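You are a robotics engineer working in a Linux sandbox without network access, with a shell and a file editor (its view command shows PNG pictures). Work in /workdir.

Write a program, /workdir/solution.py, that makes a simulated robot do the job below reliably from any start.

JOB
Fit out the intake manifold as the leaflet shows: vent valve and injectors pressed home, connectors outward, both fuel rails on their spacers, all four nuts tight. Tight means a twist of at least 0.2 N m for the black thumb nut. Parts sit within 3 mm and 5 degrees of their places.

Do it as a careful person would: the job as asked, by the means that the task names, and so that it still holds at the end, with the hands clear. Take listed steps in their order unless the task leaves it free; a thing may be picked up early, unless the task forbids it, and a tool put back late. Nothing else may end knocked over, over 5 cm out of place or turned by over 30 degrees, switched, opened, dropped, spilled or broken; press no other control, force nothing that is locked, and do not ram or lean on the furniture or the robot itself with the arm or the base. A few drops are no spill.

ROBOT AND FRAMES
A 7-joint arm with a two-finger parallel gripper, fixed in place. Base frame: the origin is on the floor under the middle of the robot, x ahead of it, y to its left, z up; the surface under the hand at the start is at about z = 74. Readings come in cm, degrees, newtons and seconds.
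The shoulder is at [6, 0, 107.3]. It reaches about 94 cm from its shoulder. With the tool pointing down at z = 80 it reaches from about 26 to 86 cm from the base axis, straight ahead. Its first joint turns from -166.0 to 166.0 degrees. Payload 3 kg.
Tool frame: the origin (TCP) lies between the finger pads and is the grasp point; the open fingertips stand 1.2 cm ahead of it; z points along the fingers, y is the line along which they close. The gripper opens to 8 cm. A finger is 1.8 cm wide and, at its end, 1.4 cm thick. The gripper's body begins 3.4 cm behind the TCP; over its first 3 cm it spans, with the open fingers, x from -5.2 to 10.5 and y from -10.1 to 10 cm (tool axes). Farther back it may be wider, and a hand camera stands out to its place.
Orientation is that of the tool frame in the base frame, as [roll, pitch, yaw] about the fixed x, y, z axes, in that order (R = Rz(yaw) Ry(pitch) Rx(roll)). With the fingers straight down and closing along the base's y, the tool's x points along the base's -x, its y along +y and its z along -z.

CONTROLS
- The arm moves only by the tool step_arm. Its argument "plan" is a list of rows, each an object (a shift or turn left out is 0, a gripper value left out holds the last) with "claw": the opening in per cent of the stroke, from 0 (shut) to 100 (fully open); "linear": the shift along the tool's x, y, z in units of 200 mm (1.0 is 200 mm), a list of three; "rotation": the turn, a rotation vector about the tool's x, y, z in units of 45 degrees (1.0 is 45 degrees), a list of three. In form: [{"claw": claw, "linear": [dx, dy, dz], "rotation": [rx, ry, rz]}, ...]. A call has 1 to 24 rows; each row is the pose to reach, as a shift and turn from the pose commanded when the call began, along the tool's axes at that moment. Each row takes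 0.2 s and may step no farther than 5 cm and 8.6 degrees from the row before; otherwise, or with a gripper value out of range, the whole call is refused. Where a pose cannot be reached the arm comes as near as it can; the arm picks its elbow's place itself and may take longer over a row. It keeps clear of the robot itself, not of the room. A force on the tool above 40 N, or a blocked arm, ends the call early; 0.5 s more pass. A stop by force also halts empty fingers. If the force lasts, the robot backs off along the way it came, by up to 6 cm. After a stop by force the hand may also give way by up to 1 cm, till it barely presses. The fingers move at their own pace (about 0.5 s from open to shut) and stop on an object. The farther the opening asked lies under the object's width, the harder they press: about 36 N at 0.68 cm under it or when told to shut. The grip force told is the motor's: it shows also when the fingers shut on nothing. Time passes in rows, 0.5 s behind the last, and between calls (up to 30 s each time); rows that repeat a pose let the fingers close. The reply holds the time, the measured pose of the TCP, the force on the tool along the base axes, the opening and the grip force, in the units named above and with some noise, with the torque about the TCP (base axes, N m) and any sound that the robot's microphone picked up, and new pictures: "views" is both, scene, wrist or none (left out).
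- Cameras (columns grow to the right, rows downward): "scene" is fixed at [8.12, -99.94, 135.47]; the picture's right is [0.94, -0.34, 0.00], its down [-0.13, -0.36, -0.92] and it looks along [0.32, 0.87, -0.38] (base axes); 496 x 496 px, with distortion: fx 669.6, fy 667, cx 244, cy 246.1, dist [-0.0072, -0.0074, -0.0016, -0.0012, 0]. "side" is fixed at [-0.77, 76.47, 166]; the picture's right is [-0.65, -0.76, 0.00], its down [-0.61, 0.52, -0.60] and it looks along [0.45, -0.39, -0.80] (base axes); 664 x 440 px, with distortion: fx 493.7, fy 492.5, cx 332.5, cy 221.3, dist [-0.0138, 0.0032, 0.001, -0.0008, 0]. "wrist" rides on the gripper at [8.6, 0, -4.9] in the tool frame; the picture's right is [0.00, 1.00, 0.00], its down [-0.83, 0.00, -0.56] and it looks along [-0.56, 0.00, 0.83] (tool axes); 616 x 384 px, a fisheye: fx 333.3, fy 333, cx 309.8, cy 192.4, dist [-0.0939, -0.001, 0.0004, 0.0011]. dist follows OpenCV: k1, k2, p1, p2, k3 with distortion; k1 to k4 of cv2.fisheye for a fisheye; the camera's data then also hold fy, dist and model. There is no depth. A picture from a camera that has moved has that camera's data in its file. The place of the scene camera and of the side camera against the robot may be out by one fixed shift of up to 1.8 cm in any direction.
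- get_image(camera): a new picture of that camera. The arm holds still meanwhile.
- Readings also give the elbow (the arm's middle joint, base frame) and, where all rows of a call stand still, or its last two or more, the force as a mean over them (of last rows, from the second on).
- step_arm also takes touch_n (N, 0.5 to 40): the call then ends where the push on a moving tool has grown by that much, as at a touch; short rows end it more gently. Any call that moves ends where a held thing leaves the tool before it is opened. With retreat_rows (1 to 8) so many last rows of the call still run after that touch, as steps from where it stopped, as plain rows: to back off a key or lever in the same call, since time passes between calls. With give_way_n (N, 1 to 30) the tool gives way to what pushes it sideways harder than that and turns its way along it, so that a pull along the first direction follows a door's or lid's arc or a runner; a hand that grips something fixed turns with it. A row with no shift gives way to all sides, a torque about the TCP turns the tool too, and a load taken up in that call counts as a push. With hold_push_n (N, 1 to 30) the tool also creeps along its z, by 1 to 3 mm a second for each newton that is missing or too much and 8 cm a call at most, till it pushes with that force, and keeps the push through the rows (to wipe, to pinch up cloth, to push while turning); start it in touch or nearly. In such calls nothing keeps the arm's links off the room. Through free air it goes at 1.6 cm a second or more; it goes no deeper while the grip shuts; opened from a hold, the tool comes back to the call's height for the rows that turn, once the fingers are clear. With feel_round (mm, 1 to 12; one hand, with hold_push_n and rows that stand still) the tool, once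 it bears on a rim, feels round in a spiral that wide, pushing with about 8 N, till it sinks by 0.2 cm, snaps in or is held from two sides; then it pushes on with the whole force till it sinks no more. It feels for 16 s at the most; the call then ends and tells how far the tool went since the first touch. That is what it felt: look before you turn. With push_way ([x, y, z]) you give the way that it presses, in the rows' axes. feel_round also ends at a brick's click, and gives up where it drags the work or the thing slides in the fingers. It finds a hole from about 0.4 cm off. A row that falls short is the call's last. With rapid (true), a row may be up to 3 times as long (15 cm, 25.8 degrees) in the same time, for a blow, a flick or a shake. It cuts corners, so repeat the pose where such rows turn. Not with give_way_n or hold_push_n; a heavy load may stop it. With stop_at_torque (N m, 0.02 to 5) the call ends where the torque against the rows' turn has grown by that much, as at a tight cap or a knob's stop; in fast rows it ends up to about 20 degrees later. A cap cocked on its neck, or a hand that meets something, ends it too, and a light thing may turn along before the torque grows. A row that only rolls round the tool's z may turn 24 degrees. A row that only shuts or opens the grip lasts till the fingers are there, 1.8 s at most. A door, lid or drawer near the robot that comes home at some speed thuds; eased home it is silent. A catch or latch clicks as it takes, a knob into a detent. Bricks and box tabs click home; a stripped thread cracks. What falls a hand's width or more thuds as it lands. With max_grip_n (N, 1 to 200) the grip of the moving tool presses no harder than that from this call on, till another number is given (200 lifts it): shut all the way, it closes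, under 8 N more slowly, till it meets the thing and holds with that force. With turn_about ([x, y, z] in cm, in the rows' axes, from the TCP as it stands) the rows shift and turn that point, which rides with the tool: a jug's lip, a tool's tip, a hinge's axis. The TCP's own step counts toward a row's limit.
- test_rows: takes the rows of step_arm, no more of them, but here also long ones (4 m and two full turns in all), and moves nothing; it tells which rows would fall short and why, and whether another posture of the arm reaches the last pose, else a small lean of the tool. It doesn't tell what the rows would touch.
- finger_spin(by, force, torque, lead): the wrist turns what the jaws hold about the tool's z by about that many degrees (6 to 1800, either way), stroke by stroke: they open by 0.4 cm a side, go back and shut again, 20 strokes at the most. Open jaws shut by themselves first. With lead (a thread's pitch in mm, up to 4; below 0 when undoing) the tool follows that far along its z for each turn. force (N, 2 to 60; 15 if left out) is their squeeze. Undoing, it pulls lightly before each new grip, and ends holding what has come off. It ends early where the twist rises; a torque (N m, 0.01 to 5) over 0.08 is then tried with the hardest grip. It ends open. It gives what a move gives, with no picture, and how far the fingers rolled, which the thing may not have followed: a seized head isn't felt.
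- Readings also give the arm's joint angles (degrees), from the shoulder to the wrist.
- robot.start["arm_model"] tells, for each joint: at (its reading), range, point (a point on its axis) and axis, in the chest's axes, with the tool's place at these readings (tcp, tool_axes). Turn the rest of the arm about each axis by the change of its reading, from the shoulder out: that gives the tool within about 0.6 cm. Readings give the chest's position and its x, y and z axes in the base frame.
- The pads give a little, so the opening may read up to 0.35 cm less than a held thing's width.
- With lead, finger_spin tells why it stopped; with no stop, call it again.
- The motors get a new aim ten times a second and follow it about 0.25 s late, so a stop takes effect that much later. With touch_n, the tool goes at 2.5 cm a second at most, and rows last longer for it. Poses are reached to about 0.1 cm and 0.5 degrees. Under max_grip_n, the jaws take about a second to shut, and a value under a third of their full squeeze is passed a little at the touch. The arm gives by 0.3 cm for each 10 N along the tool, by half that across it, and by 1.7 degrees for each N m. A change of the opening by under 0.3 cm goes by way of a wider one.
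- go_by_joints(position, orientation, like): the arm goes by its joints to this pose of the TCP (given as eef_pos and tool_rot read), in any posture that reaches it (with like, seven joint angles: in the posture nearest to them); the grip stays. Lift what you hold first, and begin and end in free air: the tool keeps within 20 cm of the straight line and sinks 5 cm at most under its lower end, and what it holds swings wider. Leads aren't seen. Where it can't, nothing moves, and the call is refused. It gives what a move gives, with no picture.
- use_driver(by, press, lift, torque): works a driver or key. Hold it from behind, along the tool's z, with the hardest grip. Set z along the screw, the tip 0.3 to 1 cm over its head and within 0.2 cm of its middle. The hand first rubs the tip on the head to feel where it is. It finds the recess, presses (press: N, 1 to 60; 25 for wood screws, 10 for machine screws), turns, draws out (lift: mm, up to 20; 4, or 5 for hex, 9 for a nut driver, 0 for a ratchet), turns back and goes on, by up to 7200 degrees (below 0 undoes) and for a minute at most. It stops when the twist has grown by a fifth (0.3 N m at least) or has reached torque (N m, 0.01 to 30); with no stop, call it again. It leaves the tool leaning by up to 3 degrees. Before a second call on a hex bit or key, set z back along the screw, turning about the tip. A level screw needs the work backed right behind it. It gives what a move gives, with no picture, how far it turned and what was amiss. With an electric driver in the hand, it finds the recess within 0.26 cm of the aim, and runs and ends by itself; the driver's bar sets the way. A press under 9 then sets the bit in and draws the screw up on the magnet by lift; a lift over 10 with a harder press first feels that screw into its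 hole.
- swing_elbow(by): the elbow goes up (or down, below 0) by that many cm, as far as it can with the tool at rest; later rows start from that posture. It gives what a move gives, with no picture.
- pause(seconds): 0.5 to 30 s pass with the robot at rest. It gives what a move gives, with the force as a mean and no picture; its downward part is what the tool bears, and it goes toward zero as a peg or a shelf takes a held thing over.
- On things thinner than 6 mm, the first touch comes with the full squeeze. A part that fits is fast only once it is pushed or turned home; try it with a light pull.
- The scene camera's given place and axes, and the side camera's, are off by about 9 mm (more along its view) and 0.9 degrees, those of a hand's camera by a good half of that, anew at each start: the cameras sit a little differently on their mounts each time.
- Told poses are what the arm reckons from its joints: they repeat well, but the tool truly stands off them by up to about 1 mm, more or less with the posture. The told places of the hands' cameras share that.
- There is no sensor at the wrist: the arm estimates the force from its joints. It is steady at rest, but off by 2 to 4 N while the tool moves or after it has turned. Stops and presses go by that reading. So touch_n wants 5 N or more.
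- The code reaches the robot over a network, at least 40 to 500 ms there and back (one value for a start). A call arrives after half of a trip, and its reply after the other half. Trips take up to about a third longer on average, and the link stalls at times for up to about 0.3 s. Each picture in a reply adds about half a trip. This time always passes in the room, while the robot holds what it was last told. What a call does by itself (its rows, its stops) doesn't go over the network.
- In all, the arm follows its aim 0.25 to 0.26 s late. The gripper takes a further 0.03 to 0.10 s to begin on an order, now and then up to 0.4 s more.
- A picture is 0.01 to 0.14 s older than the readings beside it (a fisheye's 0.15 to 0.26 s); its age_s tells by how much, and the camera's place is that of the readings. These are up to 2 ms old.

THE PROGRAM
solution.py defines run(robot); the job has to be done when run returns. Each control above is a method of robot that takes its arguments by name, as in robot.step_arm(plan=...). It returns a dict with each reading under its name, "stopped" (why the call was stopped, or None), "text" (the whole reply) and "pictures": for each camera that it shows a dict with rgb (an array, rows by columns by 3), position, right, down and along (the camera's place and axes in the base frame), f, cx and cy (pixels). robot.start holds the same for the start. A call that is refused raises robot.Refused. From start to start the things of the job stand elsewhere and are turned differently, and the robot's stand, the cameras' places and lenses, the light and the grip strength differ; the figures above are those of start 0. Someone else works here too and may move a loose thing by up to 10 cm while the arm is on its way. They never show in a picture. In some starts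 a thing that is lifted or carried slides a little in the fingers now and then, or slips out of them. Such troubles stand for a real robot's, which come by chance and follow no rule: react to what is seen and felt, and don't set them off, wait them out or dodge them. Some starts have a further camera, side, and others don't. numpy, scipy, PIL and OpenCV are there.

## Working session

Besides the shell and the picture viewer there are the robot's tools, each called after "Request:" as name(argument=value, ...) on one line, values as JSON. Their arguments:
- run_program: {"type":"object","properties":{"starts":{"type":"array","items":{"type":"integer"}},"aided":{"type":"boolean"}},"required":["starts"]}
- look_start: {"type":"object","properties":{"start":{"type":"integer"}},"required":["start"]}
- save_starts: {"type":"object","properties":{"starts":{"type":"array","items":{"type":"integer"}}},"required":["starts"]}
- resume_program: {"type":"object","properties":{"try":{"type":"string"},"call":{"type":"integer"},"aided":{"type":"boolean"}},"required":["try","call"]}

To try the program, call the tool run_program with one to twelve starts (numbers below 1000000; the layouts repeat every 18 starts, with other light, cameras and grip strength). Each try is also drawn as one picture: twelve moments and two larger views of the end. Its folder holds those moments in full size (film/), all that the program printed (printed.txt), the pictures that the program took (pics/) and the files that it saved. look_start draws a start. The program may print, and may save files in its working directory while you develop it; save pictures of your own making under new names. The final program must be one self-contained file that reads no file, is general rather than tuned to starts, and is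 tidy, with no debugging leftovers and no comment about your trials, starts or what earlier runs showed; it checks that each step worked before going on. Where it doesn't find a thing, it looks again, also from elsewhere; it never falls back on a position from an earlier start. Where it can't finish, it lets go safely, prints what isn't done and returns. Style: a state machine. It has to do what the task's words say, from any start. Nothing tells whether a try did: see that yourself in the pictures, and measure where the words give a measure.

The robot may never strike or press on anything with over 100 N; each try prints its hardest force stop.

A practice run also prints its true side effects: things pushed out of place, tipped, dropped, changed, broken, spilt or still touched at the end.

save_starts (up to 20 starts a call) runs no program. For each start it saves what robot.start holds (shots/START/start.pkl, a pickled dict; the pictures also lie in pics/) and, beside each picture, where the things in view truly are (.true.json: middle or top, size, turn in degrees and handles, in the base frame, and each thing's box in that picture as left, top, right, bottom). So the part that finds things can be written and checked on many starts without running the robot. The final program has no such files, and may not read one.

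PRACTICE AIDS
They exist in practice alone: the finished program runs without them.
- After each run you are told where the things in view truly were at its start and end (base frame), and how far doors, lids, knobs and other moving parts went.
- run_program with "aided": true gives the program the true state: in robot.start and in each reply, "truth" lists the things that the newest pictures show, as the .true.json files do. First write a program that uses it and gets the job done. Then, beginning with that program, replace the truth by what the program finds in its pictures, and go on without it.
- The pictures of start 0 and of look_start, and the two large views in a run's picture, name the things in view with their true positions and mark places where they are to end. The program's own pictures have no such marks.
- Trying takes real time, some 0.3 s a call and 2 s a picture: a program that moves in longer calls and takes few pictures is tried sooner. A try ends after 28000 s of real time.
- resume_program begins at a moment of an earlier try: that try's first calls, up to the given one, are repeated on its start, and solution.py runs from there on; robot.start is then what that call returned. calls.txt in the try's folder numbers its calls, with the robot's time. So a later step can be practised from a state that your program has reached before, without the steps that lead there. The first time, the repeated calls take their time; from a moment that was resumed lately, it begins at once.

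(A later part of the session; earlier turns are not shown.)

```bash
cd /workdir; cat src/a_geom.py src/b_arm.py
```

```text
"""Fits out the intake manifold: vent valve, injectors, spacers, fuel rails, thumb nuts.

Lengths are in cm and forces in newtons. A state machine (see Job) takes one part at a
time through finding, picking, righting, fitting and checking, by the wrist camera.
"""
import collections
import contextlib
import enum
import functools
import itertools
import re

import cv2
import numpy as np
from scipy.ndimage import maximum_filter
from scipy.optimize import least_squares
from scipy.spatial.transform import Rotation

# --------------------------------------------------------------------------- geometry

EX, EY, UP = np.eye(3)


def norm(v):
    return np.sqrt(np.einsum("...i,...i", v, v))


def unit(v):
    v = np.asarray(v, float)
    return v / (norm(v)[..., None] + 1e-12)


def turn(axis, degrees):
    return Rotation.from_rotvec(unit(axis) * degrees, degrees=True).as_matrix()


def rotvec(R):
    """Rotation vector, in degrees."""
    return Rotation.from_matrix(R).as_rotvec(degrees=True)


def angle(a, b):
    return np.degrees(np.arccos(np.clip(np.sum(unit(a) * unit(b), -1), -1, 1)))


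def swing(a, b):
    """The shortest turn that takes direction a to direction b."""
    axis = np.cross(a, b)
    return turn(axis if norm(axis) > 1e-9 else np.cross(a, [0.6, 0.7, 0.4]), angle(a, b))


def heading(v):
    return np.degrees(np.arctan2(v[..., 1], v[..., 0]))


def wrap(degrees):
    return (degrees + 180) % 360 - 180


def level(v):
    return np.asarray(v, float) * [1, 1, 0]


def ramp(x, zero, one):
    return np.clip((x - zero) / (one - zero), 0, 1)


def first(item):
    return item[0]


def best_of(scored, count=None):
    return sorted(scored, key=first, reverse=True)[:count]


def circle(n):
    a = np.arange(n) * 2 * np.pi / n
    return np.c_[np.cos(a), np.sin(a), np.zeros(n)]


def sphere(n):
    z, a = 1 - (np.arange(n) + 0.5) * 2 / n, 2.39996 * np.arange(n)
    return np.c_[np.sqrt(1 - z * z) * np.cos(a), np.sqrt(1 - z * z) * np.sin(a), z]


def hand_down(yaw):
    """Fingers straight down, the camera looking toward the heading yaw."""
    return turn(UP, yaw) @ np.diag([-1.0, 1.0, -1.0])


class Pose:
    """A frame: its origin p and its axes, the columns of R."""

    def __init__(self, p=(0, 0, 0), R=np.eye(3)):
        self.p, self.R = np.array(p, float), np.array(R, float)

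    def __matmul__(self, other):
        return Pose(self.p + self.R @ other.p, self.R @ other.R)

    def __call__(self, points):
        return np.asarray(points, float) @ self.R.T + self.p

    def local(self, points):
        return (np.asarray(points, float) - self.p) @ self.R

    def inverse(self):
        return Pose(-self.p @ self.R, self.R.T)

    def shifted(self, by):
        return Pose(self.p + by, self.R)

    def turned(self, R, about):
        return Pose(about + R @ (self.p - about), R @ self.R)

    def toward(self, other, share):
        step = Rotation.from_rotvec(rotvec(self.R.T @ other.R) * share, degrees=True)
        return Pose(self.p + share * (other.p - self.p), self.R @ step.as_matrix())

    def apart(self, other):
        """Distance and angle to another pose."""
        return norm(other.p - self.p), norm(rotvec(self.R.T @ other.R))

    @property
    def axis(self):
        return self.R[:, 2]


def stack(poses):
    return np.array([o.p for o in poses]), np.array([o.R for o in poses])


# ----------------------------------------------------------------------------- camera

CAMERA = Pose([8.6, 0, -4.8], Rotation.from_matrix(
    [[0, -0.8266, -0.5628], [1, 0, 0], [0, -0.5628, 0.8266]]).as_matrix())


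class View:
    """A picture of the wrist camera. mount is the camera's true pose in its told one."""

    def __init__(self, picture, tool, gap, mount):
        self.rgb = np.ascontiguousarray(picture["rgb"], np.uint8)
        self.smooth = cv2.GaussianBlur(self.rgb, (0, 0), 0.8)
        axes = np.c_[picture["right"], picture["down"], picture["along"]]
        self.told = Pose(picture["position"], Rotation.from_matrix(axes).as_matrix())
        self.tool = tool
        self.focal = np.array([picture["f"], picture.get("fy", picture["f"])])
        self.centre = np.array([picture["cx"], picture["cy"]])
        self.dist = np.array(picture["dist"], float)
        self.gap = gap
        self.remount(mount)

    def remount(self, mount):
        self.pose = self.told @ mount

    def stretch(self, theta):
        t, k = theta * theta, self.dist
        return 1 + t * (k[0] + t * (k[1] + t * (k[2] + t * k[3])))

    def project(self, points):
        c = self.pose.local(points)
        r = np.hypot(c[..., 0], c[..., 1]) + 1e-9
        theta = np.minimum(np.arctan2(r, c[..., 2]), 1.6)
        return c[..., :2] * (theta * self.stretch(theta) / r)[..., None] * self.focal + self.centre

    def ray(self, pixels):
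        xy = (np.asarray(pixels, float) - self.centre) / self.focal
        theta = r = norm(xy) + 1e-9
        for _ in range(12):
            theta = r / self.stretch(theta)
        rays = np.concatenate([xy * (np.sin(theta) / r)[..., None], np.cos(theta)[..., None]], -1)
        return rays @ self.pose.R.T

    def at_height(self, pixels, z):
        rays = self.ray(pixels)
        return self.pose.p + rays * ((z - self.pose.p[2]) / np.minimum(rays[..., 2], -1e-3))[..., None]

    def holds(self, pixels):
        """Which pixels lie inside the picture and the lens's circle."""
        size = np.array(self.rgb.shape[1::-1])
        return np.all((pixels > 4) & (pixels < size - 5), -1) & (norm(pixels - self.centre) < 0.5 * size[0])

    def sample(self, pixels, smooth=False):
        """Colours at these pixels (an array of any shape); black outside the picture."""
        pixels = np.asarray(pixels, np.float32)
        flat = pixels.reshape(-1, 2)
        grid = np.resize(flat, (len(flat) // 256 + 1, 256, 2))
        got = np.float32(cv2.remap(self.smooth if smooth else self.rgb, grid, None, cv2.INTER_LINEAR))
        return got.reshape(-1, 3)[:len(flat)].reshape(pixels.shape[:-1] + (3,))


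def viewpoint(target, distance, yaw, lean):
    """Tool pose whose camera faces target, leaning from the vertical toward the heading yaw."""
    R = turn(UP, yaw) @ turn(EY, -lean) @ np.array([[0.0, 1, 0], [1, 0, 0], [0, 0, -1]])
    return Pose(target - distance * R[:, 2], R) @ CAMERA.inverse()


# -------------------------------------------------------------------------------- arm

class Setback(Exception):
    """A step did not work out."""


class Kinematics:
    """The arm's chain, for many postures at a time. Angles are in degrees."""

    def __init__(self, start):
        model = start["arm_model"]
        chest = Pose(start["chest position"], np.array(start["chest axes"]).T)
        self.zero = np.array(model["at"])
        self.low, self.high = np.array(model["range"], float).T
        self.low[[1, 3]] = -60, 29  # the upper arm is not to lean far back, nor the elbow to pass its full stretch
        self.points = chest(model["point"])
        self.axes = unit(np.array(model["axis"]) @ chest.R.T)
        self.tool = chest @ Pose(model["tcp"], Rotation.from_matrix(np.array(model["tool_axes"]).T).as_matrix())
        self.shoulder = self.points[0]
        self.cross = np.cross(np.eye(3), self.axes[:, None])

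    def forward(self, q):
        """Tool positions and axes, and each joint's point and axis."""
        a = np.radians(np.atleast_2d(q) - self.zero)[:, :, None, None]
        steps = np.eye(3) + np.sin(a) * self.cross + (1 - np.cos(a)) * (self.cross @ self.cross)
        R, t, points, axes = np.tile(np.eye(3), (len(a), 1, 1)), 0, [], []
        for j in range(7):
            points.append(R @ self.points[j] + t)
            axes.append(R @ self.axes[j])
            R = R @ steps[:, j]
            t = points[j] - R @ self.points[j]
        return R @ self.tool.p + t, R @ self.tool.R, np.stack(points, 1), np.stack(axes, 1)

    def inverse(self, poses, seeds=None):
        """Postures for these poses, and how strained each is (infinite where out of reach)."""
        p, R = np.array([o.p for o in poses]), np.array([o.R for o in poses])
        if seeds is None:
            q = np.tile([0.0, 20, 0, 115, 0, 45, 0], (len(p), 1))
            q[:, 0] = heading(p - 20 * R[:, :, 2] - self.shoulder)
            rest = np.swapaxes(self.forward(q)[1], 1, 2) @ R
            roll = np.degrees(np.arctan2(rest[:, 1, 0] - rest[:, 0, 1], rest[:, 0, 0] + rest[:, 1, 1]))
            middle = (self.low[6] + self.high[6]) / 2
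            q[:, 6] = middle + wrap(roll - middle)
        else:
            q = np.array(np.broadcast_to(seeds, (len(p), 7)), float)
        ease = np.array([1, 1, 0.3, 1, 1, 1, 1.0])
        for _ in range(30):
            at, now, points, axes = self.forward(q)
            miss = np.c_[(p - at) / 30, Rotation.from_matrix(R @ np.swapaxes(now, 1, 2)).as_rotvec()]
            if np.abs(miss).max() < 2e-4:
                break
            J = np.concatenate([np.cross(axes, at[:, None] - points) / 30, axes], 2)
            A = np.swapaxes(J, 1, 2) @ (J * ease[:, None]) + 2e-4 * np.eye(6)
            step = np.degrees(ease * (J @ np.linalg.solve(A, miss[..., None]))[..., 0])
            q += step * np.minimum(1, 20 / (np.abs(step).max(1, keepdims=True) + 1e-9))
            q[:, 3] = np.maximum(q[:, 3], self.low[3])
        spare = np.outer(4 + 8 * np.cos(np.radians(q[:, 4])) ** 2, np.arange(7) == 3)  # won by swinging the folded elbow out
        room = np.minimum(q - self.low, self.high + spare - q)
        strain = np.sum(np.maximum(0, 1 - room / 30) ** 2, 1) + ramp(q[:, 3] - self.high[3], -6, 6)
        return q, np.where((np.abs(miss).max(1) < 2e-3) & (room.min(1) > 6), strain, np.inf)


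class Arm:
    """Sends the tool along poses given in the base frame, and keeps the latest readings."""

    def __init__(self, robot):
        self.robot = robot
        self.chain = Kinematics(robot.start)
        self.mount = Pose()
        self.sounds = []  # snaps and pops not yet attended to, each with the tool's place
        self.read(robot.start)
        self.aim = self.pose

    def read(self, reply):
        self.pose = Pose(reply["eef_pos"], Rotation.from_euler("xyz", reply["tool_rot"], degrees=True).as_matrix())
        self.joints = np.array(reply["joint angles"], float)
        self.force = np.array(reply.get("mean force", reply["wrist_force"]), float)
        self.torque = np.array(reply["torque"], float)
        self.gap = reply["finger_gap"]
        self.squeeze = reply["grip_force"]
        self.stopped = reply["stopped"] or next((key for key in reply if key.startswith("out of reach")), None)
        self.sounds += [(sound, self.pose.p) for sound in re.findall("snap|pop", reply.get("heard") or "")]
        picture = reply.get("pictures", {}).get("wrist")
        self.view = View(picture, self.pose, self.gap, self.mount) if picture else None

    def call(self, control, **arguments):
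        """Any control that leaves the tool at a pose of its own choosing."""
        self.read(getattr(self.robot, control)(**arguments))
        self.aim = self.pose

    def picture(self):
        if self.view is None:
            picture = self.robot.get_image(camera="wrist")["pictures"]["wrist"]
            self.view = View(picture, self.pose, self.gap, self.mount)
        return self.view

    def send(self, rows, opening=None, look=False, **options):
        """One row for each pose. Tells whether all rows ran."""
        while rows:
            count = len(rows) if len(rows) <= 24 else min(24, len(rows) - 3)
            batch, rows, start = rows[:count], rows[count:], self.aim
            plan = [{"linear": (start.local(o.p) / 20).round(6).tolist(),
                     "rotation": (rotvec(start.R.T @ o.R) / 45).round(6).tolist()} for o in batch]
            if opening is not None:
                plan[0]["claw"] = float(np.clip(opening / 8 * 100, 0, 100))
            self.read(self.robot.step_arm(plan=plan, views="wrist" if look and not rows else "none", **options))
            free = not rows and norm(self.force) < 4 and batch[-1].apart(self.pose)[0] > 0.25
            self.aim = self.pose if free or self.stopped or "hold_push_n" in options else batch[-1]
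            if self.stopped:
                return False
        return True

    def move(self, *poses, step=4.5, rest=0, **options):
        """Straight from pose to pose, by step cm a row at the most, then so many rows at rest."""
        rows, last = [], self.aim
        for pose in poses:
            distance, degrees = last.apart(pose)
            count = int(np.ceil(max(distance / step, degrees / 8.3, 1e-6)))
            rows += [last.toward(pose, (k + 1) / count) for k in range(count)]
            last = pose
        return self.send(rows + [last] * rest, **options)

    def glide(self, path, step=4.7, rest=0, **options):
        """Along a finely divided path, easing in and out and round its corners."""
        path = [self.aim] + path
        ways = np.diff(stack(path)[0], axis=0)
        bends = np.r_[0, norm(np.diff(ways / (norm(ways)[:, None] + 0.05), axis=0)) ** 2]
        cost = [max(d / step, a / 8.2) for d, a in (a.apart(b) for a, b in zip(path, path[1:]))]
        done = np.r_[0, np.cumsum(cost + 0.3 * (bends + np.roll(bends, -1)) + 1e-9)]
        pace = np.r_[0.55, np.ones(max(0, int(np.ceil(done[-1] - 1.35)))), 0.6, 0.2]
        marks = np.interp(np.cumsum(pace) / pace.sum() * done[-1], done, np.arange(len(path)))
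        rows = [path[int(m)].toward(path[min(int(m) + 1, len(path) - 1)], m % 1) for m in marks[:-1]]
        return self.send(rows + [path[-1]] * (1 + rest), **options)

    def sweep(self, goal):
        """A path to goal as the joints would go, rising evenly, and its postures; no path if goal is out of reach."""
        q, strain = self.chain.inverse([self.aim, goal])
        q[0, 6] = self.joints[6] + wrap(q[0, 6] - self.joints[6])
        postures = np.linspace(*q, 50)
        p, R = self.chain.forward(postures)[:2]
        p[:, 2] = np.linspace(self.aim.p[2], goal.p[2], 50)
        return ([self.aim, *map(Pose, p[1:-1], R[1:-1]), goal] if np.isfinite(strain[1]) else None), postures

    def leap(self, pose, posture):
        """Goes to a pose by the joints, if the arm can."""
        with contextlib.suppress(self.robot.Refused):
            self.call("go_by_joints", position=pose.p.tolist(), like=posture.tolist(),
                      orientation=Rotation.from_matrix(pose.R).as_euler("xyz", degrees=True).tolist())

    def grip(self, force=200, **options):
        self.send([self.aim], opening=0, max_grip_n=force, **options)

    def open(self, opening, **options):
        self.send([self.aim], opening=opening, **options)
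```

```bash
cd /workdir; cat src/c_shapes.py src/d_world.py
```

```text
# ----------------------------------------------------------------------------- shapes

YELLOW, BRASS, RED, BLUE, GREEN, BLACK, METAL, BRIGHT, WOOD, PAPER, MAT, OTHER = range(12)


def evidence(rgb):
    """How much balanced colours look like each of the materials above, from 0 to 1."""
    r, g, b = np.moveaxis(rgb, -1, 0)
    top, least = np.maximum(np.maximum(r, g), b) + 10, np.minimum(np.minimum(r, g), b)
    warm, teal, gold = (r - b) / top, (g - r) / top, (g - b) / top
    tint = np.maximum(abs(warm), abs(teal))
    return np.stack([
        ramp(gold, 0.22, 0.42) * ramp(teal, 0.12, 0),
        ramp(gold, 0.14, 0.26) * ramp(warm, -0.02, 0.1) * ramp(teal, -0.45, -0.3),
        ramp(teal, -0.3, -0.55) * ramp(gold, 0.3, 0.15),
        ramp(gold, -0.1, -0.28) * ramp(warm, -0.25, -0.45),
        ramp(gold, 0.1, 0.22) * ramp(teal, 0.1, 0.25),
        ramp(top, 130, 90) * ramp(tint, 0.26, 0.15),
        ramp(top, 60, 130) * ramp(tint, 0.28, 0.12),
        ramp(least, 40, 280),
        ramp(least, 80, 120) * ramp(warm, 0.04, 0.1) * ramp(gold, 0.3, 0.2),
        ramp(least, 80, 130) * ramp(tint, 0.22, 0.12),
        ramp(teal, 0.14, 0.24) * ramp(abs(gold), 0.2, 0.12),
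        0 * top], -1)


class Shape:
    """A thing's outside, made of turned outlines and blocks.

    turned: (x, y, [(radius, z, material up to here), ...]), from the foot round to the top
    blocks: (middle, half sizes, material)
    rods:   (middle, half length, radius), the bulk of the turned parts for keeping clear
    """

    def __init__(self, name, turned=(), blocks=(), rods=(), key=OTHER, rests=(), grain=0.25):
        self.name, self.key, self.grain = name, key, grain
        self.round = not blocks
        self.bands = np.array([(x, y, *a[:2], b[0], b[1] + 1e-3 * (a[1] == b[1]), b[2])
                               for x, y, line in turned for a, b in zip(line, line[1:])]).reshape(-1, 7)
        self.blocks = np.array([(*middle, *half, material) for middle, half, material in blocks]).reshape(-1, 7)
        self.solids = np.array([(*middle, *half, 0) for middle, half, _ in blocks]
                               + [(*middle, 0, 0, half, radius) for middle, half, radius in rods])
        self.boxes = np.c_[self.solids[:, :3], self.solids[:, 3:6] + self.solids[:, 6:] * [1, 1, 0]]
        self.rims, self.skin = [], []
        for band in self.bands:
            self.cover_band(*band)
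        for block in self.blocks:
            self.cover_block(block[:3], block[3:6], block[6])
        self.rims, self.skin = np.unique(np.round(self.rims, 2), axis=0), np.array(self.skin)
        self.points = self.rims[:, :3]
        self.middle = (self.points.min(0) + self.points.max(0)) / 2
        self.height, self.radius = self.points[:, 2].max(), self.points[:, 0].max()
        self.core = self.middle * UP
        marked = self.skin[self.skin[:, 6] == key, :3]
        self.mark = marked.mean(0) if len(marked) else self.middle
        self.rests = [np.eye(3), *rests]

    def cover_band(self, x, y, r0, z0, r1, z1, material):
        for r, z in ((r0, z0), (r1, z1)):
            self.rims += [(x + r * c, y + r * s, z, -s, c, 0) for c, s, _ in circle(4 * int(1.6 * r / self.grain + 1)) if r]
        length = np.hypot(r1 - r0, z1 - z0)
        count = int(length * (r0 + r1) * np.pi / (2 * self.grain) ** 2) + 1
        for k in range(count):
            t, c, s = (k + 0.5) / count, np.cos(2.4 * len(self.skin)), np.sin(2.4 * len(self.skin))
            r, out = r0 + t * (r1 - r0), (z1 - z0) / length
            self.skin.append((x + r * c, y + r * s, z0 + t * (z1 - z0), out * c, out * s, (r0 - r1) / length, material))

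    def cover_block(self, middle, half, material):
        def steps(size, pitch):
            count = int(2 * size / pitch) + 1
            return ((np.arange(count) + 0.5) / count * 2 - 1) * size

        for k in range(3):
            (a, b, c), (ha, hb, hc) = np.roll(np.eye(3), k, 0), np.roll(half, k)
            for side in (-1, 1):
                self.rims += [(*(middle + t * a + side * hb * b + other * hc * c), *a)
                              for other in (-1, 1) for t in steps(ha, min(self.grain, ha / 2))]
                self.skin += [(*(middle + side * ha * a + s * b + t * c), *(side * a), material)
                              for s in steps(hb, 2.2 * self.grain) for t in steps(hc, 2.2 * self.grain)]

    def aspects(self):
        """Some points of the skin, directions all round, and how much each point tells when seen from each."""
        skin, ways = self.skin[::len(self.skin) // 130 + 1], sphere(200)
        share = np.bincount(skin[:, 6].astype(int))[skin[:, 6].astype(int)]
        shown = [self.cast(eye, unit(skin[:, :3] - eye))[0] > norm(skin[:, :3] - eye) - 0.1 for eye in self.middle + 40 * ways]
        return skin, ways, shown * ramp(ways @ skin[:, 3:6].T, 0.1, 0.7) / np.sqrt(share)

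    def outline(self, eye):
        """Points, with directions, on all rims and on the flanks of turned parts as seen from eye."""
        found = [self.rims]
        for x, y, r0, z0, r1, z1, _ in self.bands:
            away = eye[:2] - (x, y)
            share = (r0 + (r1 - r0) * (eye[2] - z0) / (z1 - z0)) / (norm(away) + 1e-9)
            count = int(abs(z1 - z0) / self.grain + 0.7)
            if abs(share) < 1 and count:
                t = (np.arange(count)[:, None] + 0.5) / count
                for a in np.arctan2(away[1], away[0]) + np.arccos(share) * np.array([-1, 1]):
                    foot, top = (np.array([x + r * np.cos(a), y + r * np.sin(a), z]) for r, z in ((r0, z0), (r1, z1)))
                    found.append(np.c_[foot + t * (top - foot), np.tile(unit(top - foot), (count, 1))])
        found = np.concatenate(found)
        return found[:, :3], found[:, 3:]

    def cast(self, eye, rays):
        """How far each ray goes until it meets the shape, and which material it meets."""
        x, y, r0, z0, r1, z1, material = self.bands.T
        dx, dy, dz = rays.T[:, :, None]
        slope = (r1 - r0) / (z1 - z0)
        radius, x, y = r0 + slope * (eye[2] - z0), eye[0] - x, eye[1] - y
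        a, b = dx ** 2 + dy ** 2 - (slope * dz) ** 2 + 1e-12, x * dx + y * dy - radius * slope * dz
        square = b * b - a * (x * x + y * y - radius ** 2)
        depths = [np.full((len(rays), 1), 1e5)]
        for sign in (-1, 1):
            t = (sign * np.sqrt(np.maximum(square, 0)) - b) / a
            z = eye[2] + t * dz
            depths.append(np.where((square > 0) & (t > 0) & ((z - z0) * (z - z1) <= 0), t, np.inf))
        depths.append(enter_boxes(eye - self.blocks[:, :3], rays[:, None], self.blocks[:, 3:6]))
        depths = np.concatenate(depths, 1)
        return depths.min(1), np.r_[OTHER, material, material, self.blocks[:, 6]].astype(int)[depths.argmin(1)]


def enter_boxes(eye, rays, half):
    """How far rays go until they enter boxes; all is given in the boxes' own frames."""
    inverse = 1 / (rays + 1e-12)
    middle, spread = -eye * inverse, half * abs(inverse)
    near, far = middle - spread, middle + spread
    near = np.maximum(np.maximum(near[..., 0], near[..., 1]), near[..., 2])
    far = np.minimum(np.minimum(far[..., 0], far[..., 1]), far[..., 2])
    return np.where((near < far) & (near > 0), near, np.inf)


def slab(name, x, y, z, material):
    return Shape(name, blocks=[((0, 0, z / 2), (x / 2, y / 2, z / 2), material)], key=material, grain=0.12 * np.sqrt(x + y))


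# The manifold's frame: on the bench under its middle, x from the throttle to the blind end.
PITCH, PORT_ROW, STUD_ROW = 11.18, 10.2, 7.8
PORTS = np.array([[k * PITCH, side * PORT_ROW, 6.3] for side in (-1, 1) for k in (-1.5, -0.5, 0.5, 1.5)])
POSTS = np.array([[k * PITCH, side * STUD_ROW, 9.0] for side in (-1, 1) for k in (-1, 1)])
VENT = np.array([6.0, 0.0, 10.3])
STUD_TOP = 14.3
LEDGE = np.array([20.0, 0.0, 9.0])  # the upper edge of the plenum's blind end

LYING, UPENDED = turn(EY, 90), turn(EY, 180)

MANIFOLD = Shape(
    "manifold",
    turned=[(x, y, [(1.2, z - 1.2), (1.2, z, OTHER), (bore + 0.22, z, BRIGHT), (bore, z - 0.25, BRIGHT),
                    (bore, z - 1.2, BLACK), (0, z - 1.19, BLACK)])
            for (x, y, z), bore in zip([VENT, *PORTS], [0.6] + 8 * [0.69])]
    + [(x, y, [(0.95, 1.8), (0.95, z, OTHER), (0.3, z, OTHER), (0.3, z + 0.7, OTHER), (0.3, STUD_TOP - 0.08, BRIGHT),
               (0.22, STUD_TOP, BRIGHT), (0, STUD_TOP, BRIGHT)]) for x, y, z in POSTS],
    rods=[((x, y, z - 1.2), 1.2, 1.2) for x, y, z in [*PORTS, VENT]]
    + [((x, y, z / 2), z / 2, 0.95) for x, y, z in POSTS] + [((x, y, STUD_TOP - 3), 3, 0.3) for x, y, _ in POSTS])
CASTING = Shape(
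    "casting",
    blocks=[((0, 0, 6), (20, 5, 3), METAL), ((-21.4, 0, 6), (1.4, 2.7, 2.7), METAL)]
    + [((0, side * 9.8, 1), (21.1, 2.5, 1.05), METAL) for side in (-1, 1)]
    + [((x, np.sign(y) * at, top / 2 + 1), (1.85, half, top / 2 - 1), METAL)
       for x, y, _ in PORTS for at, half, top in ((6, 1, 7.3), (7.6, 0.6, 6.7), (8.8, 0.6, 5.7), (10.5, 1.1, 4.6))], grain=9)
INJECTOR = Shape(
    "injector",
    turned=[(0, 0, [(0, 0), (0.44, 0, METAL), (0.54, 0.12, METAL), (0.54, 0.35, METAL), (0.67, 0.52, GREEN),
                    (0.56, 0.7, GREEN), (0.62, 0.8, METAL), (0.62, 1.38, BLACK), (0.95, 1.38, METAL),
                    (0.95, 1.68, METAL), (0.85, 1.68, METAL), (0.85, 2.9, METAL), (0.95, 2.9, YELLOW),
                    (0.95, 4.9, YELLOW), (0.65, 5.22, YELLOW), (0.62, 5.92, BLACK), (0.67, 6.1, BLUE),
                    (0.54, 6.27, BLUE), (0.54, 6.5, METAL), (0.44, 6.6, METAL), (0, 6.6, METAL)])],
    blocks=[((0, 1.7, 3.95), (0.68, 0.93, 0.57), BLACK)],
    rods=[((0, 0, 3.3), 3.3, 0.65), ((0, 0, 3.25), 1.9, 0.95)], key=YELLOW,
    rests=[LYING @ turn(UP, roll) for roll in (-10, 90, 190)] + [turn(EX, -58)])
VALVE = Shape(
    "vent valve",
    turned=[(0, 0, [(0, 0), (0.5, 0, BRASS), (0.55, 0.1, BRASS), (0.55, 1.08, BRASS), (0.98, 1.08, BRASS),
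                    (0.98, 2.7, BRASS), (0.4, 3.08, BRASS), (0.4, 3.58, BRASS), (0.49, 3.58, BRASS),
                    (0.35, 4.17, BRASS), (0, 4.17, BRASS)])],
    rods=[((0, 0, 2.1), 2.1, 0.5), ((0, 0, 1.95), 0.87, 1.0)], key=BRASS, rests=[LYING])
SPACER = Shape(
    "spacer",
    turned=[(0, 0, [(0, 0), (0.74, 0, BLUE), (0.8, 0.06, BLUE), (0.8, 2.94, BLUE), (0.74, 3, BLUE), (0, 3, BLUE)])],
    rods=[((0, 0, 1.5), 1.5, 0.8)], key=BLUE, rests=[LYING], grain=0.18)
NUT = Shape(
    "nut",
    turned=[(0, 0, [(0, 0), (0.8, 0, BLACK), (0.8, 0.6, BLACK), (1.28, 0.65, BLACK), (1.28, 1.6, BLACK),
                    (1.18, 1.7, BLACK), (0, 1.7, BLACK)])],
    rods=[((0, 0, 0.85), 0.85, 1.3)], key=BLACK, rests=[LYING, UPENDED], grain=0.2)
EARS = np.array([[k * PITCH, STUD_ROW - PORT_ROW, 1.6] for k in (-1, 1)])
RAIL = Shape(
    "fuel rail",
    turned=[(x, y, [(0.38, z), (1.0, z, RED), (1.0, z + 0.8, RED), (0.38, z + 0.8, RED), (0.38, z, RED)])
            for x, y, z in EARS],
    blocks=[((0, 0, 1.2), (20.1, 1.06, 1.16), RED)] + [((x, y + 0.95, z + 0.4), (0.8, 0.4, 0.4), RED) for x, y, z in EARS]
    + [((side * 20.6, 0, 1.2), (0.5, 0.6, 0.6), BLACK) for side in (-1, 1)],
    rods=[((x, y, z + 0.4), 0.4, 1.0) for x, y, z in EARS], key=RED, grain=0.4)
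RACK = slab("injector rack", 11.1, 21.6, 1.9, WOOD)
BOARD = slab("peg board", 10.7, 21.6, 0.75, WOOD)
BLOCK = slab("valve block", 4.4, 4.4, 1.8, WOOD)
LEAFLET = slab("leaflet", 42.0, 0.3, 29.7, PAPER)
LEAFLET_LEAN = 28.6
PEGS = Shape("pegs", turned=[(0, 0, [(0.25, 0.75), (0.25, 2.0, WOOD)])],
             rods=[((x, y, 1.0), 1.0, 0.25) for x in (-2.65, 2.65) for y in (2.7, 8.0)])


# ------------------------------------------------------------------------------ world

class Thing:
    def __init__(self, shape, pose, score=1.0, views=(), seat=None):
        self.shape, self.pose, self.score = shape, pose, score
        self.seat = seat    # where it is fitted
        self.views = views  # the pictures it was found in
        self.hemmed = None  # whether parts yet to be fitted would bar the way to it

    @property
    def middle(self):
        return self.pose(self.shape.middle)


class Seat:
    """A part's place in the manifold's frame, and how far above it the part first meets its bore or stud."""

    def __init__(self, shape, place, depth):
        self.shape, self.depth = shape, depth
        self.pose = Pose(place, turn(UP, 0 if place[1] >= 0 else 180))
        self.cramped = (shape is INJECTOR) * ramp(norm(level(place - VENT)), 21, 11)
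        self.fast = False   # its part has snapped in, or is pressed or screwed down
        self.sound = False  # its part was found to be as it should
        self.done = False   # nothing more is to be done here
        self.corrections = 0


def leaflet_steps():
    """The seats, step by step."""
    return [[Seat(VALVE, VENT - 1.1 * UP, 1.1)],
            [Seat(INJECTOR, port - 1.3 * UP, 1.3) for port in PORTS],
            [Seat(SPACER, post, 5.3) for post in POSTS],
            [Seat(RAIL, np.array([0, side * PORT_ROW, 10.4]), 2.3) for side in (-1, 1)],
            [Seat(NUT, post + 3.8 * UP, 1.5) for post in POSTS]]


def hand_boxes(gap):
    """The hand's bulk in the tool frame, as rows of middle and half sizes. The fingers come first."""
    spans = [((-x, x), side * (gap / 2 + np.array(y)), z) for x, y, z in
             ((0.9, (0, 1.4), (-0.8, 1.2)), (0.95, (0.1, 1.85), (-1.6, -0.8)), (1.05, (0.3, 2.55), (-3.4, -1.6)))
             for side in (-1, 1)]
    spans += [((-2, 2), (-10.1, 10.1), (-9, -3.4)), ((-5.3, -2), (-1.7, 1.7), (-9, -4.5)),
              ((-3.2, 3.2), (-10.3, 10.3), (-12.3, -8.3)), ((6.3, 11), (-1.8, 1.8), (-9.5, -5.1)),
              ((2, 6.5), (-1.8, 1.8), (-10, -7.3)), ((-4.6, 4.6), (-4.6, 4.6), (-27, -10)),
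              ((-3.2, 3.2), (-9, -4), (-16, -11))]
    spans = np.array(spans)
    return np.c_[spans.mean(2), np.ptp(spans, axis=2) / 2]


def solids_of(things):
    """Middles, axes, half sizes and radii of all the boxes and rods of these things."""
    middles = np.concatenate([t.pose(t.shape.solids[:, :3]) for t in things])
    axes = np.concatenate([[t.pose.R] * len(t.shape.solids) for t in things])
    sizes = np.concatenate([t.shape.solids[:, 3:] for t in things])
    return middles, axes, sizes[:, :3], sizes[:, 3]


def clearance(poses, boxes, things, enough=2.0):
    """For each pose the gap between boxes that ride on it and the things; negative where they overlap."""
    p, R = stack(poses)
    middles, axes, half, radius = solids_of(things)
    bounds = half + radius[:, None] * [1, 1, 0]
    least = np.full(len(p), enough)
    for box in boxes:
        between = (p + R @ box[:3])[:, None] - middles
        rough = norm(np.maximum(abs(np.einsum("psi,sij->psj", between, axes)) - bounds, 0)) - norm(box[3:6])
        i, k = np.nonzero(rough < least[:, None])
        own = np.swapaxes(R[i], 1, 2) @ axes[k]
        offset = np.einsum("ni,nij->nj", between[i, k], axes[k])
        crossed = np.cross(own[:, :, None], np.eye(3)).reshape(-1, 9, 3)
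        lines = unit(np.concatenate([own, np.broadcast_to(np.eye(3), own.shape), crossed + 1e-6], 1))
        gaps = (abs(lines @ offset[..., None]) - abs(lines) @ half[k][..., None])[..., 0]
        gaps -= radius[k, None] * norm(lines[..., :2]) + abs(lines @ np.swapaxes(own, 1, 2)) @ box[3:6]
        np.minimum.at(least, i, gaps.max(1, initial=-99))
    return least


def lowest(poses, boxes):
    p, R = stack(poses)
    return p[:, 2] + (R[:, 2] @ boxes[:, :3].T - abs(R[:, 2]) @ boxes[:, 3:6].T).min(1)


class World:
    """What is known to be on the bench."""

    def __init__(self, frame):
        self.manifold, self.casting = Thing(MANIFOLD, frame), Thing(CASTING, frame)
        self.things = [self.manifold, self.casting]
        self.mat = None  # the outline of the bench's top

    @property
    def frame(self):
        return self.manifold.pose

    @property
    def bench(self):
        return self.frame.p[2]

    @property
    def bulky(self):
        return [t for t in self.things if t.shape is not PEGS]

    def others(self, *skipped):
        return [t for t in self.things if t not in skipped]

    def loose(self, shape):
        return [t for t in self.things if t.shape is shape and t.seat is None]

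    def fitted(self, shape):
        return [t for t in self.things if t.shape is shape and t.seat is not None]

    def margin(self, point):
        """How far inside the bench's edge a point lies."""
        return cv2.pointPolygonTest(self.mat, (float(point[0]), float(point[1])), True)

    def floor(self, point):
        """Height of what a thing at this point would lie on."""
        middles, axes, half, _ = solids_of([t for t in self.things if t.shape in (CASTING, RACK, BOARD, BLOCK)])
        drop = enter_boxes(np.einsum("si,sij->sj", point - middles, axes), -axes[:, 2], half).min()
        return max(self.bench, point[2] - drop)

    @staticmethod
    def explains(view, pixel, things):
        """Whether one of these things lies along the pixel's ray."""
        if not things:
            return False
        middles, axes, half, radius = solids_of(things)
        eye = np.einsum("si,sij->sj", view.pose.p - middles, axes)
        return np.isfinite(enter_boxes(eye, view.ray(pixel) @ axes, half + radius[:, None] * [0.9, 0.9, 0] + 0.1)).any()

    @staticmethod
    def beside_fingers(view, points):
        fingers, rays = hand_boxes(view.gap)[:6], (points - view.pose.p) @ view.tool.R
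        return enter_boxes(view.tool.local(view.pose.p) - fingers[:, :3], rays[:, None], fingers[:, 3:] + 0.1).min(1) > 1

    def hidden(self, eye, points, skipped=()):
        """Which points have a known thing in front of them."""
        rays, hidden = points - eye, np.zeros(len(points), bool)
        middles, axes, half, radius = solids_of(self.others(*skipped))
        half = half + radius[:, None] * [0.9, 0.9, 0]
        cone = angle(rays, rays.mean(0)).max() + np.degrees(np.arcsin(np.minimum(1, norm(half) / norm(middles - eye))))
        for k in np.nonzero((angle(middles - eye, rays.mean(0)) < cone) | (norm(half) > norm(middles - eye)))[0]:
            hidden |= enter_boxes((eye - middles[k]) @ axes[k], rays @ axes[k], half[k]) < 1 - 0.3 / norm(rays)
        return hidden

    def shows(self, view, points, skipped=()):
        """Which points lie in the picture with neither a finger nor a known thing in front."""
        seen = view.holds(view.project(points))
        if seen.any():
            seen[seen] = self.beside_fingers(view, points[seen]) & ~self.hidden(view.pose.p, points[seen], skipped)
        return seen
```

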